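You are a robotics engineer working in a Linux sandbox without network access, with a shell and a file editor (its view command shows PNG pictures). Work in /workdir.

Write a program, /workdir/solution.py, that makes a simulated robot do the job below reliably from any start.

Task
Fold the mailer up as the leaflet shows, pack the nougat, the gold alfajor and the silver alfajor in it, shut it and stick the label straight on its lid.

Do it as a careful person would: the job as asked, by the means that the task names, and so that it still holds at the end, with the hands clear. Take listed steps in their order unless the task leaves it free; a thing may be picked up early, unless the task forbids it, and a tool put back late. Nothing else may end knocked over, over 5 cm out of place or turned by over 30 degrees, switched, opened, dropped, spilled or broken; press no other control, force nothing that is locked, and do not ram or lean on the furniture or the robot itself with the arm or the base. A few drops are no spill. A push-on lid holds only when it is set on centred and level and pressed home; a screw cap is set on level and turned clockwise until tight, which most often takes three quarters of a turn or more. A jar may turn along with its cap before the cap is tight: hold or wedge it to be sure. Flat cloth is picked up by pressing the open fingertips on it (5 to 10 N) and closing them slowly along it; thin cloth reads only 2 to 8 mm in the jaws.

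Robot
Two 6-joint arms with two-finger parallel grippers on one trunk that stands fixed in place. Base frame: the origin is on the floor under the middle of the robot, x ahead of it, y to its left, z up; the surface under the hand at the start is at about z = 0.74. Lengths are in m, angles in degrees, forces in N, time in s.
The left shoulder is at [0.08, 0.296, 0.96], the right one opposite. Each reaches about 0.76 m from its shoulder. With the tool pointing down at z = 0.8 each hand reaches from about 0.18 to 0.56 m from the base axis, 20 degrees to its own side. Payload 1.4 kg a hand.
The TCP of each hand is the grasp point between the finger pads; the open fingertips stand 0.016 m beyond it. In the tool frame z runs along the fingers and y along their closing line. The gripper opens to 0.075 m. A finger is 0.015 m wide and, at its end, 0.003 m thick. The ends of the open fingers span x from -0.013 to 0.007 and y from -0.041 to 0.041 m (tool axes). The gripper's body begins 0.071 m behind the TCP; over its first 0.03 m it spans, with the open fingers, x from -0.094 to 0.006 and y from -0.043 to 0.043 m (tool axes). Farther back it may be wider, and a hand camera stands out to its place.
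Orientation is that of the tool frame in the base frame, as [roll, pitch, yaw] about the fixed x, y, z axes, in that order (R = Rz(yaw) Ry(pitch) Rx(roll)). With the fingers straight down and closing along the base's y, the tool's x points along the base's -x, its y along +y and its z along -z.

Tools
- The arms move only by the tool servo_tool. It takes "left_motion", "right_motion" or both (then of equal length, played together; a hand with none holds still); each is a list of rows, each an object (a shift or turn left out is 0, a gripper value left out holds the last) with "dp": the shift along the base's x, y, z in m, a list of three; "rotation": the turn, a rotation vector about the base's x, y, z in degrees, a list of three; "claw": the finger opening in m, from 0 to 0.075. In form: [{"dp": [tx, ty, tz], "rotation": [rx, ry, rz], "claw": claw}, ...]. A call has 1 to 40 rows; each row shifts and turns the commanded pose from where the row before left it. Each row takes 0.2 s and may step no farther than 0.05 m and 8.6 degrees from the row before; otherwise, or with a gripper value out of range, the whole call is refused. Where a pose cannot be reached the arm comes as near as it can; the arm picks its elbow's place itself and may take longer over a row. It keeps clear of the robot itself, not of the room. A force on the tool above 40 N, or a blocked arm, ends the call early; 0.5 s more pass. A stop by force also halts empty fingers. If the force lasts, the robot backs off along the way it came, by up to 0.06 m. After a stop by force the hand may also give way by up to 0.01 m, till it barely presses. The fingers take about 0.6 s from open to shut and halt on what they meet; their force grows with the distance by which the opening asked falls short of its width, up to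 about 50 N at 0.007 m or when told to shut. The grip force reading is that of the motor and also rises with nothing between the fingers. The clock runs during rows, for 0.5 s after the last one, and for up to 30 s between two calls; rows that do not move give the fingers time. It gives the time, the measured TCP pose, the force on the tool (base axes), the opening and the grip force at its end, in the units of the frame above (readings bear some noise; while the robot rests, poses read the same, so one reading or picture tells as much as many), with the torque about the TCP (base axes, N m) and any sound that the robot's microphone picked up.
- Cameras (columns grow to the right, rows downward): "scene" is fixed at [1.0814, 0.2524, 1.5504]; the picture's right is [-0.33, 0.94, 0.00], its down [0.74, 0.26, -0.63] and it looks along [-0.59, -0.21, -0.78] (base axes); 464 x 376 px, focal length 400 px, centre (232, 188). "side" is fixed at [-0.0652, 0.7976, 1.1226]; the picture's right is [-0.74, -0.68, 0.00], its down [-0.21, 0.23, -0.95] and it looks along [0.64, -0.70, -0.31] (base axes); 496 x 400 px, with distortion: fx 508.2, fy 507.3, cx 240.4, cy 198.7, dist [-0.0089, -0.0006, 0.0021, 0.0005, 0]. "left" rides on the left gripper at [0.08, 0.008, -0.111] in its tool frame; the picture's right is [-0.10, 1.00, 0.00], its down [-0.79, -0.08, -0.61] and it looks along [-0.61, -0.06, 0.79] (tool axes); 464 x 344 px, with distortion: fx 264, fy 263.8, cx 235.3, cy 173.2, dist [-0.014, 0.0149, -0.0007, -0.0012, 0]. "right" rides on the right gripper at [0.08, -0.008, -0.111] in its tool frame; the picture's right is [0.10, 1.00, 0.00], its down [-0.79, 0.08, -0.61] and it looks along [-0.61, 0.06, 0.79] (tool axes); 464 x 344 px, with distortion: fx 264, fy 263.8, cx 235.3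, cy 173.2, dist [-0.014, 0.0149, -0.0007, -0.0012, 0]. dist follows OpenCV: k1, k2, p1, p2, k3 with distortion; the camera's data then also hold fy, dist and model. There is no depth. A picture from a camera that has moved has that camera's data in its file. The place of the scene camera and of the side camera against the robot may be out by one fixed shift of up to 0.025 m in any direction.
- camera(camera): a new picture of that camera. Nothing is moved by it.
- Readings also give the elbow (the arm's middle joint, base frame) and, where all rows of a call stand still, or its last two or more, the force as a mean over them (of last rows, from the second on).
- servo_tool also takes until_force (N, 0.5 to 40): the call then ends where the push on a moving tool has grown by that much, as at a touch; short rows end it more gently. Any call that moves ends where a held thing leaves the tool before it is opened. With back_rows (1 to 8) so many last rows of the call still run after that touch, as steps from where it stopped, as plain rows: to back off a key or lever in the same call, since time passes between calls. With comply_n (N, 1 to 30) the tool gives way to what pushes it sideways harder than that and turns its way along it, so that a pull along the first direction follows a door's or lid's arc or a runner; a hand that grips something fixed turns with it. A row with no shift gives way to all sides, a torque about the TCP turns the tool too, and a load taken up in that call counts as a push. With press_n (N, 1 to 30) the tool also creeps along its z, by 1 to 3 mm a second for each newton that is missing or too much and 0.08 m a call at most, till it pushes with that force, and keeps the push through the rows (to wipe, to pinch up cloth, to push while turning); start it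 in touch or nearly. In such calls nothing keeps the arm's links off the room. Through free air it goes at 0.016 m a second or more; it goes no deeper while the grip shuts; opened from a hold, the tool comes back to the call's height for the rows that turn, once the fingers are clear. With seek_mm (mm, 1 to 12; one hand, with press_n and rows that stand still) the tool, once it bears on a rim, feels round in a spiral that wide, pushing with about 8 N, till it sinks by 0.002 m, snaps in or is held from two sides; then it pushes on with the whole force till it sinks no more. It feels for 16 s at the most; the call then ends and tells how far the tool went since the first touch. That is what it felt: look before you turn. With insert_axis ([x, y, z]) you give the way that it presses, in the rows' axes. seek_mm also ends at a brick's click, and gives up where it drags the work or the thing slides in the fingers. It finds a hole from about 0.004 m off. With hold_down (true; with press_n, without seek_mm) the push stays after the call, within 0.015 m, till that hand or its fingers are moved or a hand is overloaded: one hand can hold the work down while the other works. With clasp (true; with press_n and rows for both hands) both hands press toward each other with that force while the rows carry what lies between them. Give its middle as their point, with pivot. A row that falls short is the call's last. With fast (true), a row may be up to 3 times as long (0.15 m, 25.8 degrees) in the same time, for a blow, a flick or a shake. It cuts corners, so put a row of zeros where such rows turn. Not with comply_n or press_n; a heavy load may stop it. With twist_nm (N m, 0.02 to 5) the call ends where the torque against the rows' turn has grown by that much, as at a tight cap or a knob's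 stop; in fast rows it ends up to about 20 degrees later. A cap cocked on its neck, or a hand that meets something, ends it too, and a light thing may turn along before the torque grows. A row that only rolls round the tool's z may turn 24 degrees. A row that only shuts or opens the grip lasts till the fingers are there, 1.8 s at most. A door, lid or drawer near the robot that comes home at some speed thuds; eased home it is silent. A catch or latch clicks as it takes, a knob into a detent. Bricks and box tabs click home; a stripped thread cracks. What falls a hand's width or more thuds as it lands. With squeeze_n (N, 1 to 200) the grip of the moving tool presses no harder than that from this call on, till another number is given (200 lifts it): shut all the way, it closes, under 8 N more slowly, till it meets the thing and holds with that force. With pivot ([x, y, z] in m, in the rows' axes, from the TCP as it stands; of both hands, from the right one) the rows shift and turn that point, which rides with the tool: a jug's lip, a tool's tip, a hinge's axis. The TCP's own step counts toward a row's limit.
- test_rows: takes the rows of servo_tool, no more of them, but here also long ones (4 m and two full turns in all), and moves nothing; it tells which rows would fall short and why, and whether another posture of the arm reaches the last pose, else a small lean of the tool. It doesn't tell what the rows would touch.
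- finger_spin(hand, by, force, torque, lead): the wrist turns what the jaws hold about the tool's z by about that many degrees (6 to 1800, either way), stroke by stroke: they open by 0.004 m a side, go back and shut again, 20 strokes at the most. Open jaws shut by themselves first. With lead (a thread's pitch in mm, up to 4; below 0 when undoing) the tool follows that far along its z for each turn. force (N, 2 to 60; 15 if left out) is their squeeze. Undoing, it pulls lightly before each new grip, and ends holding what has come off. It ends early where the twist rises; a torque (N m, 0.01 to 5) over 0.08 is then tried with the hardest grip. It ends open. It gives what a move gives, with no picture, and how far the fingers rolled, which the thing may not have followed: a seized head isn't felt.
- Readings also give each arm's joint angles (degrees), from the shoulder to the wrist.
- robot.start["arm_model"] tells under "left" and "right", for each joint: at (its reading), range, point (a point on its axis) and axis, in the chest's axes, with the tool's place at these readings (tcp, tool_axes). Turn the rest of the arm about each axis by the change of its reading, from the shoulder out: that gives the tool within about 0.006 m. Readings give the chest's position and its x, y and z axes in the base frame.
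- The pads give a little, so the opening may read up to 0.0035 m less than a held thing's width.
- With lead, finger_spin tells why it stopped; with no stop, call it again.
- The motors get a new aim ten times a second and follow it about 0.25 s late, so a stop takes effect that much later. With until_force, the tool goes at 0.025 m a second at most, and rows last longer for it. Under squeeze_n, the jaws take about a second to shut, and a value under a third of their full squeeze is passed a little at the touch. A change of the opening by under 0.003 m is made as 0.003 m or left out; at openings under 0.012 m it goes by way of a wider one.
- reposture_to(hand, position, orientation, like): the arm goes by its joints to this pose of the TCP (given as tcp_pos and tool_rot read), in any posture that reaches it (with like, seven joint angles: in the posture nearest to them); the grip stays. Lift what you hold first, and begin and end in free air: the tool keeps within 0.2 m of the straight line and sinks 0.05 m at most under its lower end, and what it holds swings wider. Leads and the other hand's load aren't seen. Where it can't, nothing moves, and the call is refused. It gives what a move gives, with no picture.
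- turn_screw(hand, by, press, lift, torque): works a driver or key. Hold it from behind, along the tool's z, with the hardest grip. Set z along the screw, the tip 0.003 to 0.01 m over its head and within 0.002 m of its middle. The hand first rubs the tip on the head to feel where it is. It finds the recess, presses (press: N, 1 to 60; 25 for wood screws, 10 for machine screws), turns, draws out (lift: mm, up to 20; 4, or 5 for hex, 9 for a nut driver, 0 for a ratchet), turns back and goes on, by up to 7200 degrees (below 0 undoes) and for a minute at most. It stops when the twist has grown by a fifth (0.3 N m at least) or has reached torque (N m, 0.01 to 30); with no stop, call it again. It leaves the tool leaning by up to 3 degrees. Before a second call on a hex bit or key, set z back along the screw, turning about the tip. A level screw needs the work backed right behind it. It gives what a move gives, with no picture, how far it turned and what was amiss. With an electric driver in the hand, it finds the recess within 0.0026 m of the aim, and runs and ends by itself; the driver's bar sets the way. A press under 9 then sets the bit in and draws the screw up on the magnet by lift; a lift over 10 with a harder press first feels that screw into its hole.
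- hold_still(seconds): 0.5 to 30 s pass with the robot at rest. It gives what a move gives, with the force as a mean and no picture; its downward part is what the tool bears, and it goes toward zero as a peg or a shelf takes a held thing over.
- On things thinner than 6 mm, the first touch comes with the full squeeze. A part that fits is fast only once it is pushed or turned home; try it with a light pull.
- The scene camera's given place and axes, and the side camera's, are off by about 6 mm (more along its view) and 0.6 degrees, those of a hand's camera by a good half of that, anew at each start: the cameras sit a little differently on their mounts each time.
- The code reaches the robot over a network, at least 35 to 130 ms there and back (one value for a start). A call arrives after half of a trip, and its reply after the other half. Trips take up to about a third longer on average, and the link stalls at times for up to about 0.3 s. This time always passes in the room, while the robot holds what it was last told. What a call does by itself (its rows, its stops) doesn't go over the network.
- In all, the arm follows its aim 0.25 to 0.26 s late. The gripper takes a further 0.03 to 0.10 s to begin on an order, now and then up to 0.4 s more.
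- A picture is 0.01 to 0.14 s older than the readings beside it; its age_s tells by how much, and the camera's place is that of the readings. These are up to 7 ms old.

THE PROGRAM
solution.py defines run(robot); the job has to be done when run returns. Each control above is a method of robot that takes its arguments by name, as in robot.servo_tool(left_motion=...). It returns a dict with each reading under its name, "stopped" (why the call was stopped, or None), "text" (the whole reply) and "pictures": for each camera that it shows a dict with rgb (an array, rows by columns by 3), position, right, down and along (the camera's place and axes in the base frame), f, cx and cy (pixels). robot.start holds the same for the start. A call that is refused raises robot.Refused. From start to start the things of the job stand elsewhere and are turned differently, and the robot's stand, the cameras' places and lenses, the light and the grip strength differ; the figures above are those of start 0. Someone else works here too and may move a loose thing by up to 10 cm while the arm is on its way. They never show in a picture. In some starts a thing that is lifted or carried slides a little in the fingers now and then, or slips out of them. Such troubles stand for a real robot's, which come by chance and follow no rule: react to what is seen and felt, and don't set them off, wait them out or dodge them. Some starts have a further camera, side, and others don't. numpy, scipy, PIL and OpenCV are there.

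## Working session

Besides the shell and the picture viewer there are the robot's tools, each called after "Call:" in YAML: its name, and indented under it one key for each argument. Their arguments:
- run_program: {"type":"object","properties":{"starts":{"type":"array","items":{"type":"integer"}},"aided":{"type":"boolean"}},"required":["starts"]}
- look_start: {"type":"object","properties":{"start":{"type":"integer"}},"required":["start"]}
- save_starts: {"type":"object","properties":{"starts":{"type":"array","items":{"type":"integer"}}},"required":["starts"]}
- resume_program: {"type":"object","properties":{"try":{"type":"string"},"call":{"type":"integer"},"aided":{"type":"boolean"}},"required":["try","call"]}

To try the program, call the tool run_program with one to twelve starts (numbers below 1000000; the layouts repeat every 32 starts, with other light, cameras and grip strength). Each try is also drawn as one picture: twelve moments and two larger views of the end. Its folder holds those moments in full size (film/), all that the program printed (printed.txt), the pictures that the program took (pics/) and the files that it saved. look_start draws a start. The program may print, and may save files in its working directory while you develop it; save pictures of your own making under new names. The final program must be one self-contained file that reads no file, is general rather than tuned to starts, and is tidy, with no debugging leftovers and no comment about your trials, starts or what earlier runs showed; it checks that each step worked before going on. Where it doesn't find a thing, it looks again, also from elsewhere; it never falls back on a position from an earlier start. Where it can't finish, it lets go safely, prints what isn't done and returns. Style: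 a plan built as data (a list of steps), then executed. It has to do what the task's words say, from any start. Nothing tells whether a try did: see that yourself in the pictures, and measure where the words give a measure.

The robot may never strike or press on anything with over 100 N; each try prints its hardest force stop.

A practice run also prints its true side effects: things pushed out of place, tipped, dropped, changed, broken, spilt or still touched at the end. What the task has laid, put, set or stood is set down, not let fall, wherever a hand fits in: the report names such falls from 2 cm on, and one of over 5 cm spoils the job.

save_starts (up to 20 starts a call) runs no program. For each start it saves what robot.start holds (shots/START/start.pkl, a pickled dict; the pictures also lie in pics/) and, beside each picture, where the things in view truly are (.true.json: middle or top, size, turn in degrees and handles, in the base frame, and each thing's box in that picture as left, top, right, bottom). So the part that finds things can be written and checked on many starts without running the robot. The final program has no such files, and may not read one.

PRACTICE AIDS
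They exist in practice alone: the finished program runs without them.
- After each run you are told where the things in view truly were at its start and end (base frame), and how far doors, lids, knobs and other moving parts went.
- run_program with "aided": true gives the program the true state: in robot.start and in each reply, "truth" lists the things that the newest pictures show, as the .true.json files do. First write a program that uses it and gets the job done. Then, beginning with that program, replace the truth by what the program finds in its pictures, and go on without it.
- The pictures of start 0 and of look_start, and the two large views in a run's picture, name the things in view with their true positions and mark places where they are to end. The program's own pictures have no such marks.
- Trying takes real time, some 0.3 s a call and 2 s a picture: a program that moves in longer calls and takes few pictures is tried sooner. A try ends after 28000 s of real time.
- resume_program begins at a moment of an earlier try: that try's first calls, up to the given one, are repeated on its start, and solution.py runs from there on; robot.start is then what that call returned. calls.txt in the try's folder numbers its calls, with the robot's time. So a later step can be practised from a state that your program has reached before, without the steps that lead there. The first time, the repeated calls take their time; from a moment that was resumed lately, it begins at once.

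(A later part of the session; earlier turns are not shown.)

```bash
cd /workdir; cat src/h_fold.py
```

```text
# ---------------------------------------------------------------- holding the mailer

NO_FORCE = np.zeros(3)


def tool_at(point, axes, spot):
    """The pose that puts a spot of the tool at a point."""
    return pose(point - turned(axes, spot), axes)


def section(height):
    """The corners of the shut fingers' cross section at that height over their tips."""
    heights, *sizes = np.array(FINGER_SECTIONS)[::-1].T
    back, front, thick = (np.interp(TIP - height, heights, size) for size in sizes)
    return np.array(box_corners((back, front), (-thick, thick), (TIP - height,)))


def foremost(axes, direction, corners=section(0)):
    """The spot of the shut fingertips that stands out most in a direction."""
    reach = turned(np.swapaxes(axes, -1, -2), direction) @ corners.T
    weight = np.exp((reach - reach.max(-1, keepdims=True)) / 0.0005)
    return weight @ corners / weight.sum(-1, keepdims=True)


def on_panel(mailer, panel, u, v, w=0.0):
    return apply(mailer.poses()[INDEX[panel]], np.stack(np.broadcast_arrays(u, v, w), -1))


def scaled(amount, direction):
    return np.asarray(amount)[..., None] * direction


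def stop_of(script, phase, hand):
    return next(moment.stops[hand] for moment in reversed(script) if moment.phase == phase and hand in moment.stops)


class Press:
    """Holds a flat panel down with the shut fingertips."""

    def __init__(self, panel, us, vs):
        self.panel, self.us, self.vs = panel, us, vs

    def ranges(self, hand):
        return {"hold u": self.us, "hold v": self.vs, "hold heading": (-140, 140), "hold pitch": (-10, 10, 50), "hold roll": (-35, 0, 35)}

    def script(self, job, p, hand):
        """Where the hand starts, and the moments up to the hold."""
        mailer = job.mailer
        axes = facing(yaw_of(mailer.frame) + p["hold heading"], p["hold pitch"], p["hold roll"])
        point = on_panel(mailer, self.panel, p["hold u"], p["hold v"], CARD / 2)
        down = Stop(tool_at(point, axes, foremost(axes, -EZ)), 0.0, -10 * EZ)
        return down.but(EZ * 0.04, force=NO_FORCE), [Moment("hold", mailer, {hand: down})]

    def take(self, job, script, hand):
        down = stop_of(script, "hold", hand)
        job.rig.move({hand: down.but(EZ * 0.006, force=NO_FORCE)}, 0.08)
        job.rig.move({hand: [down.but(force=NO_FORCE), down]}, 0.03)

    def leave(self, job, script, hand):
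        down = stop_of(script, "hold", hand).but(force=NO_FORCE)
        job.rig.move({hand: [down, down.but(EZ * 0.01), down.but(EZ * 0.04)]}, 0.08)


def bumping(job, outline, places, room):
    """The cost of sliding an outline of the mailer straight to each of these places (x, y, yaw), past the things on the table."""
    now = vec(*job.mailer.frame[:2, 3], yaw_of(job.mailer.frame))
    frames = lying(*np.moveaxis(now + np.multiply.outer((0, 0.3, 0.6, 1), places - now), -1, 0))
    posts = {name: (frame, halves + EZ * (name in job.things)) for name, (frame, halves) in job.solids(job.packed).items()}
    clear = distances(outline @ np.swapaxes(frames[..., :3, :3], -1, -2) + frames[..., None, :3, 3], posts).min(-2)
    return ((np.maximum(np.minimum(clear[0], room) - clear[1:], 0) / 0.007) ** 2 + (np.maximum(np.minimum(clear[0], 0.006) - clear[1:], 0) / 0.002) ** 2).sum((0, 2))


def overhanging(job, places):
    """The cost of the mailer's base being near the table's edges at each of these places."""
    frames = lying(*places.T)[:, None]
    corners = turned(frames[..., :3, :3], OUTLINES[0]) + frames[..., :3, 3]
    return (np.maximum(0.022 - job.inside(corners).min(1), 0) / 0.006) ** 2


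class Slide(Action):
    """Drags the blank under the open fingertips to where both hands can fold it. The fingertips slip, so it follows only in part."""

    tries, PRESS, FOLLOWS = 7, 6.0, vec(0.6, 0.6, 1, 1, 1, 0.42)
    PLACES = np.array(list(itertools.product(np.arange(0.35, 0.445, 0.01), np.arange(0.04, 0.235, 0.015), range(-12, 13, 4))))

    def __init__(self, slack=0.5):
        self.slack, self.strokes = slack, 0

    def costs(self, job, places):
        x, y, yaw = places.T
        handy = ((x - 0.393) / 0.025) ** 2 + (np.maximum(0.165 - y + 0.002 * yaw, 0) / 0.04) ** 2 + (np.maximum(y - 0.19, 0) / 0.03) ** 2 + (yaw / 8) ** 2
        return handy + overhanging(job, places) + bumping(job, EDGE_POINT[::6], places, 0.02)

    def done(self, job):
        costs = self.costs(job, np.vstack([(*job.mailer.frame[:2, 3], yaw_of(job.mailer.frame)), self.PLACES]))
        self.goal = lying(*self.PLACES[costs[1:].argmin()])
        trace("slide", costs[0].round(1), costs[1:].min().round(1), self.PLACES[costs[1:].argmin()])  #dev
        return costs[0] < costs.min() + self.slack + 0.1 * self.strokes ** 2

    def ways(self, job):
        return [(hand,) for hand in hands_for(job, None)]

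    def ranges(self, job, hand):
        return {"heading": (-130, 130), "pitch": (0, 10, 45), "u": (-0.01, 0.02, 0.035)}

    def script(self, job, p, hand):
        mailer = job.mailer
        stroke = gap(mailer.frame, self.goal) / self.FOLLOWS
        stroke = np.r_[stroke[:3] * min(1, 0.16 / max(np.linalg.norm(stroke[:3]), 0.01)), np.clip(stroke[3:], -0.8, 0.8)]
        moved, slip = Mailer(nudge(mailer.frame, stroke * self.FOLLOWS), mailer.angles), (stroke * (1 - self.FOLLOWS))[:3]
        axes, point, spot = facing(yaw_of(mailer.frame) + p["heading"], p["pitch"]), on_panel(mailer, "base", p["u"], 0, CARD / 2) - slip / 2, vec(0.007, 0, TIP)
        down = Stop(tool_at(point, axes, spot), 0.07, -self.PRESS * EZ, spot=spot)
        pulling = down.but(force=self.PRESS * (0.45 * stroke[:3] / max(np.linalg.norm(stroke[:3]), 0.02) - EZ))
        light, there = down.but(force=NO_FORCE), pulling.but(tool=tool_at(point + stroke[:3], rot_exp(stroke[3:]) @ axes, spot))
        before = [("start", light.but(EZ * 0.04)), ("down", light.but(EZ * 0.005)), ("press", light), ("press", down), ("drag", pulling)]
        after = [("drag", there), ("up", there.but(force=NO_FORCE)), ("up", there.but(EZ * 0.07, force=NO_FORCE))]
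        return [Moment(phase, shape, {hand: stop}) for shape, stops in ((mailer, before), (moved, after)) for phase, stop in stops]

    def run(self, job, script, hand):
        job.play(script, "down", 0.08)
        job.play(script, "press", 0.03)
        job.play(script, "drag", 0.03)
        job.play(script, "up", 0.08)
        job.mailer, self.strokes = script[-1].mailer, self.strokes + 1
        job.look(shift=0.025, turn=6, reach=40)


# ---------------------------------------------------------------- folding

FULL_FOLD = 141.0
DWELL = 7.0


def set_after(peak):
    """The angle that a crease keeps after it was held at the peak."""
    return 0.63 * (peak - 10)


def outward(panel):
    return np.array(PANELS[panel][2] + (0,), float)


def hands_for(job, names, panel="base"):
    """The named hands, or both, with the one nearer to the panel first."""
    hands, middle = job.rig.hands, on_panel(job.mailer, panel, *OUTLINES[INDEX[panel]].mean(0))
    return [hands[name] for name in names.split()] if names else sorted(hands.values(), key=lambda hand: -hand.side * middle[1])


def crease_heading(panel, flip):
    """The heading along a crease of the flat blank, with the panel on the hand's left (flip 1) or right."""
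    out = outward(panel)
    return wrap(math.degrees(math.atan2(out[1], out[0])) - 90 * flip)


def flips(job, hand, panel):
    """The flips that the hand's wrist can turn to, the easier one first."""
    turn = {flip: abs(wrap(yaw_of(job.mailer.frame) + crease_heading(panel, flip) - bearing(hand, job.mailer.frame[:3, 3]))) for flip in (1, -1)}
    return sorted((flip for flip in turn if turn[flip] < 130), key=turn.get)


def length_of(panel):
    """How far a panel reaches from its crease, without its tabs."""
    return (OUTLINES[INDEX[panel]] - CREASE_POINT[INDEX[panel]]).dot(outward(panel)).max() - 0.004 * panel.endswith("inner")


class Pry(Action):
    """Raises a panel off the table with one hand: a fingertip presses at the crease,
    the other finger's pad grips the panel's edge, and the hand rolls over. Part of the bend stays."""

    SQUEEZE, PRESS, tries = 7.0, 12.0, 8

    def __init__(self, panel, along, rolls, enough):
        self.panel, self.along, self.rolls, self.enough = panel, along, rolls, enough
        self.slips = self.strokes = 0

    def done(self, job):
        return job.mailer[self.panel] > self.enough - 3 * max(self.strokes - 2, 0)

    def ways(self, job):
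        return [(hand, flip, roll) for roll in self.rolls for hand in hands_for(job, None, self.panel) for flip in flips(job, hand, self.panel)]

    def ranges(self, job, *way):
        return {"side": (-1, 1), "along": self.along, "pitch": (-12, 2, 14), "end pitch": (-25, 2, 40)}

    def script(self, job, p, hand, flip, roll):
        mailer, out, i = job.mailer, outward(self.panel), INDEX[self.panel]
        frame, begin = mailer.frame[:3, :3], max(mailer[self.panel], 0)
        reach = length_of(self.panel) * math.cos(math.radians(begin))
        opening = min(0.075, reach + 0.013)
        spare = float(np.clip(opening - reach, 0.0045, 0.007))
        tilt = math.degrees(CARD / opening) + (1.2, 2.0, 0.6)[self.slips % 3] if begin < 5 else 0.0
        along = p["along"] * (np.sign(p["side"]) if self.panel == "front" else 1)
        pivot = apply(mailer.frame, CREASE_POINT[i] + scaled(along, np.abs(np.cross(out, EZ))) + out * (reach + spare - opening) + EZ * CARD / 2)

        def stop(angle, claw):
            pitch = p["pitch"] + (p["end pitch"] - p["pitch"]) * max(0.0, angle - 12) / (roll - 12)
            axes = frame @ rot(CREASE_AXIS[i], angle - tilt) @ facing(crease_heading(self.panel, flip), pitch)
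            tip = np.stack(np.broadcast_arrays(np.clip(pitch * 0.002, -0.007, 0.007), -flip * claw / 2, TIP), -1)
            return Stop(tool_at(pivot, axes, tip), claw, -self.PRESS * EZ, ("all", "table"), tip)

        down, left = stop(0, opening), mailer.folded({self.panel: set_after(begin + roll)})
        off = stop(roll, opening).but(force=NO_FORCE)
        wide = stop(0, min(0.075, opening + 0.014 * (begin > 12))).but(force=NO_FORCE)
        return [Moment("start", mailer, {hand: wide.but(EZ * 0.045, touch=(self.panel,))}), Moment("near", mailer, {hand: wide.but(EZ * 0.007)}),
                Moment("press", mailer, {hand: down.but(force=NO_FORCE)}), Moment("press", mailer, {hand: down}),
                *(Moment("roll", mailer.folded({self.panel: begin + angle}), {hand: stop(angle, opening - spare - 0.002)}) for angle in np.linspace(0, roll, 6)[1:]),
                Moment("leave", left, {hand: off}), Moment("leave", left, {hand: off.but(EZ * 0.012)}),
                *(Moment("leave", left, {hand: stop(angle, opening).but(EZ * up, force=NO_FORCE)}) for angle, up in ((roll / 2, 0.05), (0, 0.075)))]

    def run(self, job, script, hand, flip, roll):
        rig = job.rig
        opening = stop_of(script, "press", hand).claw
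        empty = min(opening, length_of(self.panel) * math.cos(math.radians(job.mailer[self.panel])) + 0.011) - 0.021
        job.play(script, "near", 0.08)
        rig.settle([hand], 0.001, 2)
        job.play(script, "press", 0.03)
        rig.grip(hand, empty, squeeze_n=self.SQUEEZE)
        trace("  opening", hand.opening, opening)  #dev
        self.slips += 1
        steep = job.mailer[self.panel] > 18
        if steep or hand.opening > empty + 0.003:
            job.play(script, "roll", 0.08, jaws=False)
            if steep or hand.opening > empty + 0.003:
                rig.wait(4.0)
                job.mailer, self.slips, self.strokes = script[-1].mailer, self.slips - 1, self.strokes + 1
            trace("  opening", hand.opening)  #dev
            rig.grip(hand, opening, squeeze_n=200)
            job.play(script, "leave", 0.1)
        else:
            rig.move({hand: [hand.held().but(force=NO_FORCE), script[0].stops[hand]]}, 0.08, squeeze_n=200)
        job.look({self.panel: range(0, 66, 8)}, shift=0.01)


def pinching(shape, panel, u, v, aim, flip):
    """The tool's pose with the fingers on either face of a panel. Their tips are at (u, v) of the blank, and they point along aim in it."""
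    axes = rot(EZ, aim) @ np.array([flip * EY, flip * EZ, EX]).T
    return shape.poses()[INDEX[panel]] @ tool_at(np.stack(np.broadcast_arrays(u, v, 0.0), -1), axes, EZ * TIP)


def shapes_between(one, other, step=22.0):
    count = max(1, math.ceil(np.abs(other.angles - one.angles).sum() / step))
    return [Mailer(one.frame, one.angles + (other.angles - one.angles) * k / count) for k in range(1, count + 1)]


class Carry(Action):
    """Pinches a raised panel and carries it round until the creases have the angles of the peak, then eases it back.
    The other hand holds the mailer, or else this one presses it down."""

    MARGIN, tries = 0.009, 3

    def __init__(self, panel, hand, spot, aims, lags, peak, enough, holds=None, keep=False):
        self.panel, self.hand, self.spot, self.aims, self.lags, self.keep = panel, hand, spot, aims, lags, keep
        self.peak, self.holds, self.enough, self.crease, self.caught = peak, holds, enough, next(iter(peak)), False

    def done(self, job):
        return self.caught and job.mailer[self.crease] > self.enough

    def ways(self, job):
        return [(hand, flip, lag) for lag in self.lags for hand in hands_for(job, self.hand, self.panel) for flip in (1, -1)]

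    def ranges(self, job, hand, flip, lag):
        return {"u": self.spot[0], "v": self.spot[1], "aim": self.aims, **(self.holds.ranges(job.other(hand)) if self.holds else {})}

    def rest(self, mailer):
        return mailer.folded({name: max(set_after(angle), mailer[name]) for name, angle in self.peak.items()})

    def script(self, job, p, hand, flip, lag):
        mailer, rest, i = job.mailer, self.rest(job.mailer), INDEX[self.panel]
        taken, peak = mailer.folded({self.panel: mailer[self.panel] + lag}), mailer.folded(self.peak)
        radius = (np.stack(np.broadcast_arrays(p["u"], p["v"], 0.0), -1) - CREASE_POINT[i]) @ outward(self.panel)
        force = NO_FORCE if self.holds else -6 * EZ
        hinge = INDEX[self.crease]
        anchor, axis = apply(mailer.poses()[hinge], CREASE_POINT[hinge]), mailer.poses()[hinge, :3, :3] @ CREASE_AXIS[hinge]

        def grip(shape):
            tool = pinching(shape, self.panel, p["u"], p["v"], p["aim"], flip)
            foot = anchor + scaled((tool[..., :3, 3] - anchor) @ axis, axis)
            return Stop(tool, 0.0, force, (self.panel,), turned(np.swapaxes(tool[..., :3, :3], -1, -2), foot - tool[..., :3, 3]))

        near, far = radius * math.sin(math.radians(lag)), length_of(self.panel) * math.sin(math.radians(lag))
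        around = grip(taken).but(scaled((near + far) / -2, taken.poses()[i, :3, 2]), claw=far - near + 2 * self.MARGIN + CARD, force=NO_FORCE)
        loose = grip(rest).but(claw=2 * self.MARGIN, force=NO_FORCE)

        def clear(stop, shape):
            """Off the panel: beyond its edge, or else back along the fingers."""
            return stop.but(scaled(length_of(self.panel) - radius + 0.02, shape.poses()[i, :3, :3] @ outward(self.panel))) if self.lags[0] else stop.back(0.045)

        start, hold = {hand: clear(around, taken)}, []
        if self.holds:
            start[job.other(hand)], hold = self.holds.script(job, p, job.other(hand))
        there = [Moment("start", mailer, start), *hold, Moment("around", mailer, {hand: around}),
                 Moment("shut", taken, {hand: grip(taken).but(force=NO_FORCE)}), Moment("fold", taken, {hand: grip(taken)}),
                 *(Moment("fold", shape, {hand: grip(shape)}) for shape in shapes_between(taken, peak))]
        if self.keep:
            return there + [Moment("keep", peak, {hand: grip(peak).but(force=-10 * EZ)})]
        return there + [*(Moment("ease", shape, {hand: grip(shape)}) for shape in shapes_between(peak, rest, 35)),
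                        Moment("ease", rest, {hand: loose.but(claw=0.0)}), Moment("leave", rest, {hand: loose}), Moment("leave", rest, {hand: clear(loose, rest)})]

    def run(self, job, script, hand, flip, lag):
        rig = job.rig
        if self.holds:
            self.holds.take(job, script, job.other(hand))
        job.play(script, "around", 0.06)
        job.play(script, "shut", 0.02)
        rig.grip(hand, 0.0)
        trace("  opening", hand.opening)  #dev
        self.caught = 0.001 < hand.opening < 0.005
        if not self.caught:
            rig.move({hand: [stop_of(script, "around", hand), script[0].stops[hand]]}, 0.08)
        elif self.keep:
            job.play(script, "fold", 0.08)
            job.play(script, "keep", 0.05)
            job.kept.append(hand)
        else:
            job.play(script, "fold", 0.08)
            rig.wait(DWELL)
            show_move(job, "dwell", [hand])  #dev
            job.play(script, "ease", 0.1)
            rig.grip(hand, 2 * self.MARGIN)
            job.play(script, "leave", 0.08)
        if self.caught:
            job.mailer = script[-1].mailer
        if self.holds:
            self.holds.leave(job, script, job.other(hand))
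        job.look({name: () if self.caught else range(0, 100, 10) for name in self.peak}, shift=0.015, turn=4, reach=32)


class Roll(Action):
    """Rolls a side strip over the ears. The hand that keeps hold tips the mailer so that a fingertip gets under the strip.
    With the jaws open, one tip then backs the outer wall and the other takes the inner wall round. The jaws bring the tabs
    over their slots, and the gripper's body presses on the wall till they click home."""

    tries = 3

    def __init__(self, side):
        self.side, self.s, self.clicked = side, SIDES[side], False
        self.parts = tuple(f"{side} {part}" for part in ("outer", "top", "inner", "front ear", "back ear"))

    def done(self, job):
        return self.clicked

    def ways(self, job):
        return [(job.rig.hands[self.side], tilt) for tilt in ((22, 30, 14) if job.mailer[self.parts[0]] < 30 else (0,))]

    def ranges(self, job, hand, tilt):
        return {"low u": (-0.012, 0.01, 0.025), "u": (0.025, 0.03, 0.032), "low pitch": (0, 25, 50), "pitch": (42, 45, 47),
                "low roll": (35, 48, 60), "roll": (30, 45, 50)}

    def script(self, job, p, hand, tilt):
        mailer, s, keeper = job.mailer, self.s, job.other(hand)
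        outer, top, inner, *ears = self.parts
        opposite = keeper.name + " outer"

        def section_of(shape, panel, v, w):
            """A point of the strip: how far inside the outer wall's crease, and how high."""
            _, v, z = apply(inv(mailer.frame), shape.point(panel, 0, s * v, w))
            return vec(HALF_WIDTH - s * v, z)

        def stop(backing, folding, force=(0, 0), low=""):
            """From the places of both fingertips, in the same terms."""
            (a, z), (across, up) = np.moveaxis((backing + folding) / 2, -1, 0), np.moveaxis(folding - backing, -1, 0)
            axes = rot(EX, -s * np.degrees(np.arctan2(up, across))) @ facing(0, p[low + "pitch"])
            point = np.stack(np.broadcast_arrays(p[low + "u"], s * (HALF_WIDTH - a), z), -1)
            return Stop(mailer.frame @ tool_at(point, axes, vec(0.004, 0, TIP)), np.hypot(across, up),
                        mailer.frame[:3, :3] @ vec(0, -s * force[0], force[1]), self.parts)

        def shape(wall, fold=0):
            return mailer.folded({outer: wall, top: max(mailer[top], min(fold, 90)), inner: max(mailer[inner], fold - 90),
                                  **{ear: max(mailer[ear], wall) for ear in ears}})

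        def slant(degrees):
            return np.stack([np.cos(np.radians(degrees)), np.sin(np.radians(degrees))], -1)

        def tipped(phase, wall, angle, v, w):
            """The mailer tipped about its opposite crease, with the shut fingers beside a point of the strip."""
            motion = turn_about(apply(mailer.frame, CREASE_POINT[INDEX[opposite]]), mailer.frame[:3, 0], s * angle)
            state = shape(wall).folded({opposite: max(mailer[opposite], angle)}).moved(motion)
            tip = section_of(state, inner, v, w)
            return Moment(phase, state, {hand: stop(tip - 0.002 * slant(p["low roll"]), tip, low="low "), keeper: keeper.held().carried(motion)})

        def over(phase, fold, v, share, clear, force):
            """The folding tip on the inner wall, and the backing tip that far from the outer wall."""
            state, way = shape(90, fold), slant(p["roll"] * share)
            tip = section_of(state, inner, v, -0.0015)
            return Moment(phase, state, {hand: stop(tip - way * (tip[0] + clear) / way[..., :1], tip, force * slant(-fold))})

        begin = max(mailer[outer], 0)
        beside = tipped("tip", begin, tilt, 0.255, -0.015)
        upright, locked = shape(88), shape(90, 180).folded({"front": 90})
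        tip = section_of(upright, inner, 0.205, -0.0015)
        shut = stop(vec(-0.0015, 0.034), vec(0.0083, 0.034)).but(claw=0.0)
        return [Moment("start", mailer, {hand: beside.stops[hand].but(touch=())}), beside, tipped("under", begin, tilt, 0.205, -0.022),
                tipped("under", begin, tilt, 0.198, -0.006), tipped("lift", max(begin, 25), tilt / 2, 0.2, -0.005),
                tipped("lift", max(begin, 55), 0, 0.203, -0.004), Moment("push", upright, {hand: stop(tip - 0.05 * slant(p["roll"]), tip, (2, 0))}),
                over("roll", 45, 0.205, 0.85, 0.016, 3.5), over("roll", 90, 0.21, 0.5, 0.012, 3.5), over("roll", 115, 0.213, 0.3, 0.008, 3.0),
                over("roll", 140, 0.208, 0.1, 0.004, 2.0), over("close", 158, 0.199, 0, 0.002, 1.0), over("close", 178, 0.187, 0, 0.0015, 0),
                Moment("shut", locked, {hand: shut.but(EZ * 0.022)}), Moment("down", locked, {hand: shut}),
                Moment("leave", locked, {hand: shut.but(claw=0.026)}), Moment("leave", locked, {hand: shut.but(EZ * 0.055, claw=0.026)})]

    def run(self, job, script, hand, tilt):
        rig, clicks = job.rig, job.rig.clicks
        for phases, again in (("tip under lift", "lift"), ("push roll", "roll")):
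            if not job.play(script, phases, 0.06):
                job.play(script, again, 0.06)
        save(job, "r" + self.side[0])  #dev
        presses = 0
        for _ in range(20):
            job.play(script, "close shut", 0.02, squeeze_n=10)
            rig.grip(hand, 0.0, squeeze_n=4)
            show_move(job, "sq %.4f %.0f" % (hand.opening, hand.squeeze), [hand])  #dev
            if 0.007 < hand.opening < 0.0108 and hand.squeeze < 15:
                self.press_home(job, hand, stop_of(script, "down", hand).but(-EZ * 0.012, spot=(0.006, 0, -0.071)), clicks)
                presses += 1
            rig.insist({hand: Stop(hand.goal)}, 0.04, jaws=False)
            if hand.opening < 0.007 or presses > 4 or presses and rig.clicks > clicks:
                break
            rig.insist({hand: stop_of(script, "roll", hand)}, 0.04)
        self.clicked = rig.clicks > clicks
        rig.grip(hand, 0.026, squeeze_n=200)
        job.play(script, "leave", 0.08)
        job.mailer = script[-1].mailer if self.clicked else job.mailer.folded(dict.fromkeys(self.parts[:3], 45))
        job.look({} if self.clicked else dict.fromkeys(self.parts[:3], range(0, 95, 15)), shift=0.01, turn=3, reach=24)

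    def press_home(self, job, hand, down, clicks):
        """The ears give way only slowly, so the push is kept up till the click and for a while after it."""
        rig = job.rig
        for force in (24, 22, 19):
            if rig.move({hand: down.but(force=-force * EZ)}, 0.04, jaws=False):
                break
        for seconds in range(3, 33, 3):
            rig.wait(3.0)
            show_move(job, "press %.0f %s" % (hand.squeeze, hand.wrench[:3]), [hand])  #dev
            if rig.clicks > clicks:
                rig.wait(min(8.0 + 2 * seconds, 30.0))
                show_move(job, "home", [hand])  #dev
                return


class Hold(Action):
    """One hand keeps the side strip pressed down, if that still lies flat."""

    def __init__(self, side, press):
        self.side, self.press = side, press

    def done(self, job):
        return job.rig.hands[self.side] in job.kept or job.mailer[self.side + " outer"] > 10

    def ways(self, job):
        return [(job.rig.hands[self.side],)]

    def ranges(self, job, hand):
        return self.press.ranges(hand)

    def script(self, job, p, hand):
        start, hold = self.press.script(job, p, hand)
        return [Moment("start", job.mailer, {hand: start}), *hold, Moment("later", job.mailer.folded({"back": 90}), hold[-1].stops)]

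    def run(self, job, script, hand):
        self.press.take(job, script, hand)
        job.kept.append(hand)


class Release(Action):
    """The named hands let go of the mailer."""

    def __init__(self, names="right left"):
        self.names = names

    def done(self, job):
        return not set(hands_for(job, self.names)) & set(job.kept)

    def perform(self, job):
        hand, rig = next(hand for hand in hands_for(job, self.names) if hand in job.kept), job.rig
        job.kept.remove(hand)
        rig.move({hand: Stop(hand.goal)}, 0.05)
        rig.grip(hand, hand.opening + 0.016, squeeze_n=200)
        rig.move({hand: Stop(hand.goal).but(EZ * 0.06)}, 0.08)
        show_move(job, "release", [hand])  #dev
        job.look({"back": range(50, 95, 8)})


class Keep(Action):
    """One hand pinches a finished side wall and keeps the mailer pressed down, clear of the folds that are to come."""

    def __init__(self, names="right left", us=(-0.025, -0.005, 0.015), pitches=(10, 30, 50), later=()):
        self.names, self.us, self.pitches, self.later = names, us, pitches, later

    def done(self, job):
        return bool(job.kept)

    def ways(self, job):
        return [(hand,) for hand in hands_for(job, self.names)]

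    def ranges(self, job, hand):
        return {"u": self.us, "pitch": self.pitches}

    def script(self, job, p, hand):
        frame, axes = job.mailer.frame, facing(0, p["pitch"])
        point = np.stack(np.broadcast_arrays(p["u"], hand.side * (HALF_WIDTH - 0.0034), 0.042), -1)
        foot = turned(np.swapaxes(axes, -1, -2), -0.042 * EZ) + EZ * TIP
        around = Stop(frame @ tool_at(point, axes, EZ * TIP), 0.03, touch=Roll(hand.name).parts, spot=foot)
        keeping = {hand: around.but(claw=0.009, force=-10 * EZ)}
        return [Moment("start", job.mailer, {hand: around.but(EZ * 0.055)}), Moment("around", job.mailer, {hand: around}),
                Moment("keep", job.mailer, keeping), *(Moment("later", job.mailer.folded(folds), keeping) for folds in self.later)]

    def run(self, job, script, hand):
        job.play(script, "around", 0.08)
        job.rig.grip(hand, 0.0, squeeze_n=13)
        job.play(script, "keep", 0.05, jaws=False)
        trace("  keep", hand.opening, hand.squeeze)  #dev
        job.kept.append(hand)


class Shift(Action):
    """The hand that keeps hold takes the mailer as near to a liked place (x, y, yaw) as the table's edges and the things on it allow.
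    Wanted is a thing and a side: that arm's way to it is left free."""

    tries = 2
    PLACES = np.array(list(itertools.product(np.arange(0.37, 0.455, 0.01), np.arange(-0.03, 0.195, 0.01), range(-10, 5, 3))))

    def __init__(self, liked=(0.425, 0.01, -4), wanted=(None, None), slack=1.0):
        self.liked, self.wanted, self.slack = liked, wanted, slack

    def costs(self, job, places):
        (name, side), frames, panels = self.wanted, lying(*places.T), Mailer(np.eye(4), job.mailer.angles).poses()[EDGE_OWNER]
        outline = (turned(panels[:, :3, :3], EDGE_POINT) + panels[:, :3, 3])[::6]
        # A label near the robot can be gripped only from the side, and laying it so takes more room.
        liked = self.liked + EX * 0.8 * max(0.4 - job.label[0, 3], 0)
        cost = (((places - liked) / (0.02, 0.025, 5)) ** 2).sum(1) + overhanging(job, places) + bumping(job, outline[outline[:, 2] < 0.03], places, 0.035)
        if name in job.things:
            way = np.linspace(job.things[name].frame[:3, 3], job.rig.hands[side].chain.points[0], 30)[:18]
            clear = cKDTree(outline[:, :2]).query(((way - frames[:, None, :3, 3]) @ frames[:, :3, :3])[..., :2])[0].min(1)
            cost += (np.maximum(0.08 - clear, 0) / 0.015) ** 2
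        return cost

    def gain(self, job):
        """Chooses the goal, and tells how much better it is than the present place."""
        costs = self.costs(job, np.vstack([(*job.mailer.frame[:2, 3], yaw_of(job.mailer.frame)), self.PLACES]))
        self.goal = lying(*self.PLACES[costs[1:].argmin()])
        trace("shift", costs[0].round(1), costs[1:].min().round(1), self.PLACES[costs[1:].argmin()])  #dev
        return costs[0] - costs.min()

    def done(self, job):
        return self.gain(job) < self.slack

    def perform(self, job):
        hand, motion = job.kept[0], self.goal @ inv(job.mailer.frame)
        held, before = hand.held(), hand.tool()
        light = held.but(force=NO_FORCE)
        job.rig.move({hand: [light, light.but(EZ * 0.003), light.carried(motion).but(EZ * 0.003), light.carried(motion), held.carried(motion)]}, 0.08, jaws=False)
        job.follow(hand.tool() @ inv(before))
        job.look(shift=0.015, turn=4, reach=32)


class Move(Action):
    """Takes hold of the box, shifts it and lets go, if its place is much worse than it could be."""

    tries = 2

    def __init__(self, shift):
        self.shift = shift

    def done(self, job):
        return self.shift.gain(job) < 7

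    def perform(self, job):
        for step in (Keep(), self.shift, Release()):
            execute(job, step)
```

```bash
cd /workdir; cat src/g_job.py src/i_pack.py
```

```text
# ---------------------------------------------------------------- the job's state

class Thing:
    """A loose thing that is to be packed, or the label."""

    def __init__(self, name, frame):
        self.name, self.frame, self.halves = name, frame, LOOKS[name].halves
        self.round = self.halves[0] == self.halves[1]

    def fits(self, opening):
        """Whether jaws that are this far open may be holding it."""
        return 0.0001 < opening < 0.0012 if self.name == "label" else abs(opening - 2 * self.halves[1]) < 0.007


def lying(x, y, yaw):
    """The frame of the mailer on the table."""
    return pose(np.stack(np.broadcast_arrays(x, y, TABLE + CARD / 2), -1), rot(EZ, yaw))


class Job:
    """What is known of the mailer and the things round it, and the moves that every step needs."""

    SURE = 0.33

    def __init__(self, rig):
        self.rig, self.mailer, self.label, self.corner = rig, None, None, None
        self.fixtures = {"trunk": TRUNK}
        self.things, self.packed, self.kept, self.rounds = {}, {}, [], []

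    def other(self, hand):
        return self.rig.left if hand is self.rig.right else self.rig.right

    def solids(self, ignored=()):
        """What stands on the table or lies in the box, as boxes by name."""
        solids = {**self.fixtures, **{name: (thing.frame, thing.halves) for name, thing in self.things.items()},
                  **{name: (self.mailer.frame @ thing.frame, thing.halves) for name, thing in self.packed.items()}}
        return {name: solid for name, solid in solids.items() if name not in ignored}

    def inside(self, points):
        """How far points are from the table's near edge and its left end."""
        return np.minimum(points[..., 0] - self.corner[0], self.corner[1] - points[..., 1])

    def park(self):
        """Parks the hands that keep hold of nothing, and returns them."""
        free = [hand for hand in self.rig.hands.values() if hand not in self.kept]
        self.travel({hand: parked(hand) for hand in free if np.linalg.norm(gap(hand.goal, parked(hand).tool)) > 0.01})
        return free

    def views(self):
        return [self.rig.view(name) for name in self.rig.fixed[:1] + list(SIDES)]

    def seek(self, name, views, middle=TABLE_MIDDLE, halves=(0.33, 0.54)):
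        """Takes the place of the label or a thing from these views. Tells whether they show it."""
        look, known = LOOKS[name], {**self.solids((name,)), **solids_of(self.mailer)}
        views = [copy.deepcopy(view) for view in views]
        for view in views:
            view.hide_solids(solid for other, solid in known.items() if other not in ("trunk", "leaflet") and not other.startswith(name))
        score, top = spot(views, look, pose((*middle[:2], TABLE + look.top)), halves)
        show_find(self, name, score, top)  #dev
        if score > self.SURE and name == "label":
            self.label, self.fixtures["label feeder"] = top, (top @ pose((0.041, 0, -look.top / 2)), vec(0.06, 0.06, look.top / 2))
        elif score > self.SURE:
            self.things[name] = Thing(name, top @ pose(-EZ * look.top / 2))
        return score > self.SURE

    def find(self, name):
        """Looks for the label or a thing where it last was, and failing that all over the table."""
        last = self.label if name == "label" else self.things[name].frame
        if not (self.seek(name, self.views(), last[:3, 3], (0.13, 0.13)) or self.seek(name, survey(self.rig, self.park()))):
            raise Unfinished(f"the {name} is not to be seen")

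    def rest(self, thing, place):
        """The frame, in that of the mailer, in which a thing comes to lie when it is let down at a place in the box."""
        under = [other.frame[2, 3] + other.halves[2] for other in self.packed.values()
                 if distances(vec(*place[:2, 3], other.frame[2, 3]), {other: (other.frame, other.halves)})[0] < thing.halves[1] - 0.01]
        return pose((*place[:2, 3], max(under + [CARD / 2]) + thing.halves[2]), rot(EZ, yaw_of(place)))

    def check_grip(self, hand, undisturbed=True):
        """If a hand has lost what it carried, lifts it clear, looks where the thing has got to and raises Unfinished."""
        if hand.carries and not undisturbed:
            self.rig.wait(2.0)
        if hand.carries is None or hand.carries.fits(hand.opening):
            return
        name, place, hand.carries = hand.carries.name, hand.tool() @ hand.grip, None
        self.rig.move({hand: Stop(hand.goal, 0.02).but(EZ * max(TABLE + 0.13 - hand.goal[2, 3], 0))}, 0.08, squeeze_n=200)
        if name != "label":
            self.retrieve(name, place[:2, 3])
        raise Unfinished(f"the {name} slips from the fingers")

    def retrieve(self, name, place):
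        """Finds a thing that fell at a place. If that was over the box and it is not on the table, it lies in the box, at a height that is not counted on."""
        height = LOOKS[name].halves[2]
        self.things[name] = Thing(name, pose((*place, TABLE + height)))
        margin = 0 if self.seek(name, survey(self.rig, self.park())) else 0.06
        u, v, _ = apply(inv(self.mailer.frame), self.things[name].frame[:3, 3])
        if abs(u) < HALF_DEPTH + margin and abs(v) < HALF_WIDTH + margin:
            self.packed[name] = Thing(self.things.pop(name).name, pose((u, v, -height)))

    def follow(self, motion):
        """Takes the mailer to have slid over the table with a hand."""
        frame = motion @ self.mailer.frame
        self.mailer = Mailer(lying(*frame[:2, 3], yaw_of(frame)), self.mailer.angles)

    def look(self, unsure=None, shift=0.006, turn=2.0, reach=16):
        """Brings the mailer's place and creases up to date; unsure gives creases and the angles that they may have."""
        views = self.views()

        def fitted(mailer, *doubts):
            slack = {name: 2.5 for name in NAMES[1:] if abs(mailer[name]) > 1}
            for name, angles in (unsure or {}).items():
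                expected, slack[name] = mailer[name], 8
                mailer = min((mailer.folded({name: angle}) for angle in [expected, *angles]),
                             key=lambda shape: mismatch(views, shape) + 3e-6 * abs(shape[name] - expected))
            return Fit([copy.copy(view) for view in views], mailer, *doubts[:2], slack).run(doubts[2])

        fit = fitted(self.mailer, shift, turn, reach)
        if fit.share() < 0.45:
            trace("  relocating", fit.agreement)  #dev
            fit = max(fit, fitted(relocated(views, self.mailer), 0.012, 4, 24), key=Fit.share)
        self.mailer = fit.mailer
        report(self, fit)  #dev
        return fit

    def go(self, hand, stop, caution):
        """Takes one hand to a stop through free air. Tells whether it got there."""
        rig, way = self.rig, route(hand, stop, self.other(hand), {**self.solids(), **solids_of(self.mailer)}, caution)
        there = bool(way) and rig.move({hand: way}, 0.25, free=True, probe=True, jaws=hand.carries is None)
        if there and hand.adrift:
            rig.anchor(hand)
            rig.move({hand: stop}, 0.05, jaws=False)
        self.check_grip(hand, there)
        return there

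    def travel(self, stops):
        """Takes the hands to these stops through free air, one after the other."""
        waiting = list(stops)
        for caution in (0, 1, 1, 2, 0):
            waiting = [hand for hand in waiting if not self.go(hand, stops[hand], caution)]
            if not waiting:
                return
            aside = self.other(waiting[0])
            if caution and aside not in self.kept and self.go(aside, parked(aside), 0):
                waiting += [aside] if aside in stops and aside not in waiting else []
        raise Unfinished("no free way for the hands")

    def play(self, script, phases, speed, **options):
        """Runs the moments of these phases."""
        moments = [moment for moment in script if moment.phase in phases.split()]
        if phases in STEPWISE and len(moments) > 1:  #dev
            return all([self.play([moment], phases, speed, **options) for moment in moments])  #dev
        paths = {hand: [] for moment in moments for hand in moment.stops}
        for moment in moments:
            for hand, path in paths.items():
                path.append(moment.stops.get(hand, path[-1] if path else hand.held()))
        done = self.rig.move(paths, speed, **options)
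        show_move(self, phases, paths)  #dev
        return done

    def plan(self, action):
        """The best way of doing an action: its tightness, its parameters and its hands."""
        plans = []
        for way in action.ways(self):
            plans.append((*choose(lambda p: judge(action.script(self, p, *way), self.solids(action.ignores), self.kept), action.ranges(self, *way)), way))
            if plans[-1][1] < 0.65:
                break
        show_plan(self, action, plans, *min(plans, key=lambda plan: plan[0]))  #dev
        return min(plans, key=lambda plan: plan[0])[1:]

    def approach(self, action):
        """Plans an action, takes the hands to its start and looks again, until the plan still holds. Returns its script and its way."""
        for _ in range(4):
            worst, p, way = self.plan(action)
            if worst > 1.4:
                worst, p, way = self.plan(action)
            if worst > 1.4:
                raise Unfinished("the hands cannot get at it")
            starts = action.script(self, p, *way)[0].stops
            idle = [hand for hand in self.rig.hands.values() if hand not in starts and hand not in self.kept]
            self.travel({**{hand: parked(hand) for hand in idle if np.linalg.norm(gap(hand.goal, parked(hand).tool)) > 0.01}, **starts})
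            action.look(self)
            script = action.script(self, p, *way)
            if all(np.linalg.norm(gap(hand.goal, stop.tool) * (1, 1, 1, 0.1, 0.1, 0.1)) < 0.028 for hand, stop in script[0].stops.items()):
                return script, way
        raise Unfinished("things do not stay where they were seen")


class Action:
    """A step of the plan. It is performed until it is done, in one of its ways and with parameters chosen from its ranges."""

    tries, ignores = 3, ()

    def ways(self, job):
        return [()]

    def look(self, job):
        job.look()

    def perform(self, job):
        script, way = job.approach(self)
        self.run(job, script, *way)


def execute(job, step):
    for _ in range(step.tries):
        if step.done(job):
            return
        step.perform(job)
    if not step.done(job):
        raise Unfinished(f"the step {type(step).__name__} did not work")


class Calibrate(Action):
    """Finds the flat blank and uses it as the measure for both arms and all cameras."""

    tries, glanced = 4, False

    def done(self, job):
        return bool(job.rounds) and np.linalg.norm(gap(job.rounds[-1][0], job.mailer.frame)[:3]) < 0.045

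    def perform(self, job):
        rig, hands = job.rig, list(job.rig.hands.values())
        if job.mailer is None:
            views, self.glanced = survey(rig, hands) if self.glanced else job.views(), True
            frame = find_blank(views, TABLE + CARD / 2)
            if frame is None:
                return
            job.mailer = Fit(views, Mailer(frame), 0.03, 5).run().mailer
        seen, blank = [], job.mailer
        for hand in hands:
            rig.move({job.other(hand): parked(job.other(hand))}, 0.25, free=True)
            seen.append(sightings(rig, hand, blank))
        rig.move({hand: parked(hand) for hand in hands}, 0.25, free=True)
        rounds = job.rounds[-1:] + [(blank.frame, seen[0] + seen[1])]
        found, frame, misfit = solve_offsets(rig, rounds) if min(map(len, seen)) >= 3 else (None, None, np.inf)
        if misfit > 3:
            job.mailer, job.rounds = None, []
            return
        for hand, (offset, change) in found.items():
            hand.offset, hand.mount, hand.calibrated = offset, hand.mount @ change, True
        job.mailer, job.rounds, rig.fixed_pose = Mailer(lying(*frame[:2, 3], yaw_of(frame))), rounds, {}
        view = rig.view(rig.fixed[0])
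        fit = Fit([view], job.mailer).run()
        trace(view.name, fit.agreement)  #dev
        rig.fixed_pose[view.name] = (view.pose, fit.covariance[-6:, -6:] * 0.3 + np.diag([0.0002] * 6) ** 2)
        tie_truth(job)  #dev


class Survey(Action):
    """Finds the label on its feeder, the things to pack, the leaflet and the table's edges."""

    def done(self, job):
        return job.label is not None and len(job.things) == 3

    def perform(self, job):
        views = survey(job.rig, job.park())
        for name in LOOKS:
            job.seek(name, views)
        for view in views:
            view.hide_solids(solid for name, solid in job.fixtures.items() if name == "label feeder")
        job.corner, leaflet = find_bounds(views)
        trace("bounds", job.corner, leaflet)  #dev
        job.fixtures["leaflet"] = (pose((*leaflet, TABLE), rot(EY, 27)) @ pose((0.05, -0.21, 0.15)), vec(0.05, 0.21, 0.15))


# ---------------------------------------------------------------- packing

GENTLE = 3.5
HEEL = vec(0.007, 0, TIP)


def grasp(hand, thing, centre, turn, pitch):
    """The stop with the open jaws round a thing, if that lay at this centre."""
    heading = bearing(hand, centre) + turn
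    axes = facing(heading if thing.round else heading + wrap(yaw_of(thing.frame) - heading, 180), pitch)
    tool = tool_at(centre, axes, vec(-0.002, 0, TIP - 0.004))
    tool[..., 2, 3] = tool_at(EZ * (TABLE + 0.003), axes, HEEL)[..., 2, 3]
    return Stop(tool, min(0.075, 2 * thing.halves[1] + 0.024), touch=("table",))


class Drag(Action):
    """Draws a thing that the jaws cannot get at to a better place, under a fingertip."""

    tries, PRESS = 6, 3.5
    WAYS = np.array([rot(EZ, turn) @ EX * length for turn in range(0, 360, 15) for length in (0.04, 0.08, 0.12, 0.17)])

    def __init__(self, name, side):
        self.name, self.side, self.ignores = name, side, (name,)

    def done(self, job):
        return self.name not in job.things or job.plan(Pick(self.name, self.side))[0] < 0.7

    def ways(self, job):
        """The shifts that leave the thing best within reach and clear of all else."""
        hand, thing, solids = job.rig.hands[self.side], job.things[self.name], job.solids(self.ignores)
        path = thing.frame[:3, 3] + np.multiply.outer(np.linspace(0, 1, 6), self.WAYS)
        clear = distances(path, {**solids, **solids_of(job.mailer)}).min(-1) - thing.halves[0]
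        reach = np.linalg.norm((path[-1] - hand.chain.points[0])[:, :2], axis=1)
        tight = judge([Moment("later", job.mailer, {hand: grasp(hand, thing, path[-1], np.arange(-100, 101, 20)[:, None], 31)})], solids, ())[1].min(0)
        cost = ((reach - 0.43) / 0.15) ** 2 + 6 * tight + 5 * np.linalg.norm(self.WAYS, axis=1) + (np.maximum(0.06 - job.inside(path[-1]), 0) / 0.01) ** 2
        cost += (np.maximum(0.06 - clear[-1], 0) / 0.03) ** 2 + 100 * (clear < np.minimum(clear[0], 0.015) - 0.001).any(0)
        return [(hand, way) for way in self.WAYS[np.argsort(cost)[:3]]]

    def ranges(self, job, *way):
        return {"turn": (-100, 100), "lean": (10, 35, 64)}

    def look(self, job):
        job.find(self.name)

    def script(self, job, p, hand, way):
        thing = job.things[self.name]
        top = apply(thing.frame, EZ * thing.halves[2])
        axes = rot(rot(EZ, bearing(hand, top)) @ EY, -p["lean"]) @ facing(bearing(hand, top) + p["turn"])
        down = Stop(tool_at(top, axes, foremost(axes, -EZ)), 0.0, -self.PRESS * EZ)
        pulling = down.but(force=self.PRESS * (0.5 * unit(way) - EZ))
        there = pulling.but(way)
        stops = [("start", down.but(EZ * 0.05, force=NO_FORCE)), ("near", down.but(EZ * 0.008, force=NO_FORCE)), ("press", down.but(force=NO_FORCE)),
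                 ("press", down), ("drag", pulling), ("drag", pulling.but(way / 2)), ("drag", there),
                 ("leave", there.but(force=NO_FORCE)), ("leave", there.but(EZ * 0.06, force=NO_FORCE))]
        return [Moment(phase, job.mailer, {hand: stop}) for phase, stop in stops]

    def run(self, job, script, hand, way):
        job.play(script, "near", 0.08)
        job.rig.settle([hand], 0.0015, 2)
        job.play(script, "press", 0.02)
        job.play(script, "drag", 0.04)
        job.play(script, "leave", 0.08)
        job.find(self.name)


class Pick(Action):
    """Takes a thing off the table with a gentle grip. A touch of the table tells how much higher the hand is than it reads,
    and so how much farther along the line of sight the thing lies."""

    tries = 3

    def __init__(self, name, side):
        self.name, self.side, self.ignores = name, side, (name,)

    def done(self, job):
        return self.name not in job.things

    def ways(self, job):
        return [(job.rig.hands[self.side],)]

    def ranges(self, job, hand):
        return {"turn": (-110, 110), "pitch": (24, 34, 38)}

    def look(self, job):
        job.find(self.name)

    def script(self, job, p, hand):
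        thing = job.things[self.name]
        around = grasp(hand, thing, thing.frame[:3, 3], p["turn"], p["pitch"])
        held = around.but(claw=2 * thing.halves[1])
        stops = [("start", around.but(EZ * 0.06)), ("near", around.but(EZ * 0.022)), ("around", around), ("lift", held.but(EZ * 0.01)), ("lift", held.but(EZ * 0.1))]
        return [Moment(phase, job.mailer, {hand: stop}) for phase, stop in stops]

    def run(self, job, script, hand):
        thing, rig, around = job.things[self.name], job.rig, stop_of(script, "around", hand)
        sight = thing.frame[:3, 3] - (hand.tool() @ hand.mount)[:3, 3]
        job.play(script, "near", 0.08)
        rig.settle([hand], 0.0015, 2)
        rig.move({hand: [around, around.but(-EZ * 0.004, force=-3 * EZ)]}, 0.04)
        farther = sight / sight[2] * np.clip(apply(hand.tool(), HEEL)[2] - TABLE, -0.012, 0.008)
        show_move(job, "felt %s" % (1000 * farther).round(), [hand])  #dev
        rig.move({hand: [around.but(EZ * farther[2]), around.but(farther)]}, 0.03)
        rig.settle([hand], 0.002, 2)
        show_move(job, "around", [hand])  #dev
        rig.grip(hand, 0.0, squeeze_n=GENTLE)
        grip = inv(hand.tool()) @ pose(farther) @ thing.frame
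        grip[1, 3] = 0
        trace("  opening", hand.opening, hand.squeeze)  #dev
        if thing.fits(hand.opening) and not job.play(script, "lift", 0.08, jaws=False):
            rig.wait(2.0)
        if thing.fits(hand.opening):
            hand.carries, hand.grip = job.things.pop(self.name), grip
        else:
            rig.grip(hand, 0.075, squeeze_n=200)
            rig.move({hand: script[0].stops[hand]}, 0.08)


class Put(Action):
    """Sets the thing that a hand carries down in the box."""

    def __init__(self, name, side, place):
        self.name, self.side, self.place = name, side, pose((*place, 0))

    def done(self, job):
        return self.name in job.packed

    def ways(self, job):
        return [(job.rig.hands[self.side],)]

    def ranges(self, job, hand):
        taken = math.degrees(math.acos(-hand.grip[2, 2]))
        return {"heading": (-20, 0, 20) if hand.carries.round else (-4, 0, 4), "pitch": (taken - 8, taken, taken + 8), "roll": (-10, 0, 10)}

    def script(self, job, p, hand):
        thing, frame = hand.carries, job.mailer.frame
        axes, place = facing(yaw_of(frame) + p["heading"], p["pitch"], p["roll"]), job.rest(thing, self.place)[:3, 3]
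        slanted = np.abs((axes @ hand.grip[:3, :3])[..., 2, :]) @ thing.halves - thing.halves[2]
        tool = tool_at(apply(frame, place) + scaled(slanted + 0.002, EZ), axes, hand.grip[:3, 3])
        down = Stop(tool, 2 * thing.halves[1], touch=("base", *job.packed))
        loose, out = down.but(claw=down.claw + 0.008), apply(frame, (-0.01, 0.5 * place[1], 0.115)) - apply(frame, place)
        stops = [("start", down.but(out)), ("down", down.but(EZ * 0.05)), ("down", down.but(EZ * 0.012)), ("set", down), ("open", loose),
                 ("leave", loose.but(EZ * 0.025)), ("leave", loose.but(out))]
        return [Moment(phase, job.mailer, {hand: stop}) for phase, stop in stops]

    def run(self, job, script, hand):
        done = job.play(script, "down", 0.06, jaws=False)
        job.check_grip(hand, done)
        job.rig.settle([hand], 0.0015, 2)
        job.play(script, "set", 0.03, jaws=False)
        job.packed[self.name], hand.carries = Thing(self.name, job.rest(hand.carries, inv(job.mailer.frame) @ hand.tool() @ hand.grip)), None
        job.rig.grip(hand, stop_of(script, "open", hand).claw, squeeze_n=200)
        job.play(script, "leave", 0.06)
```

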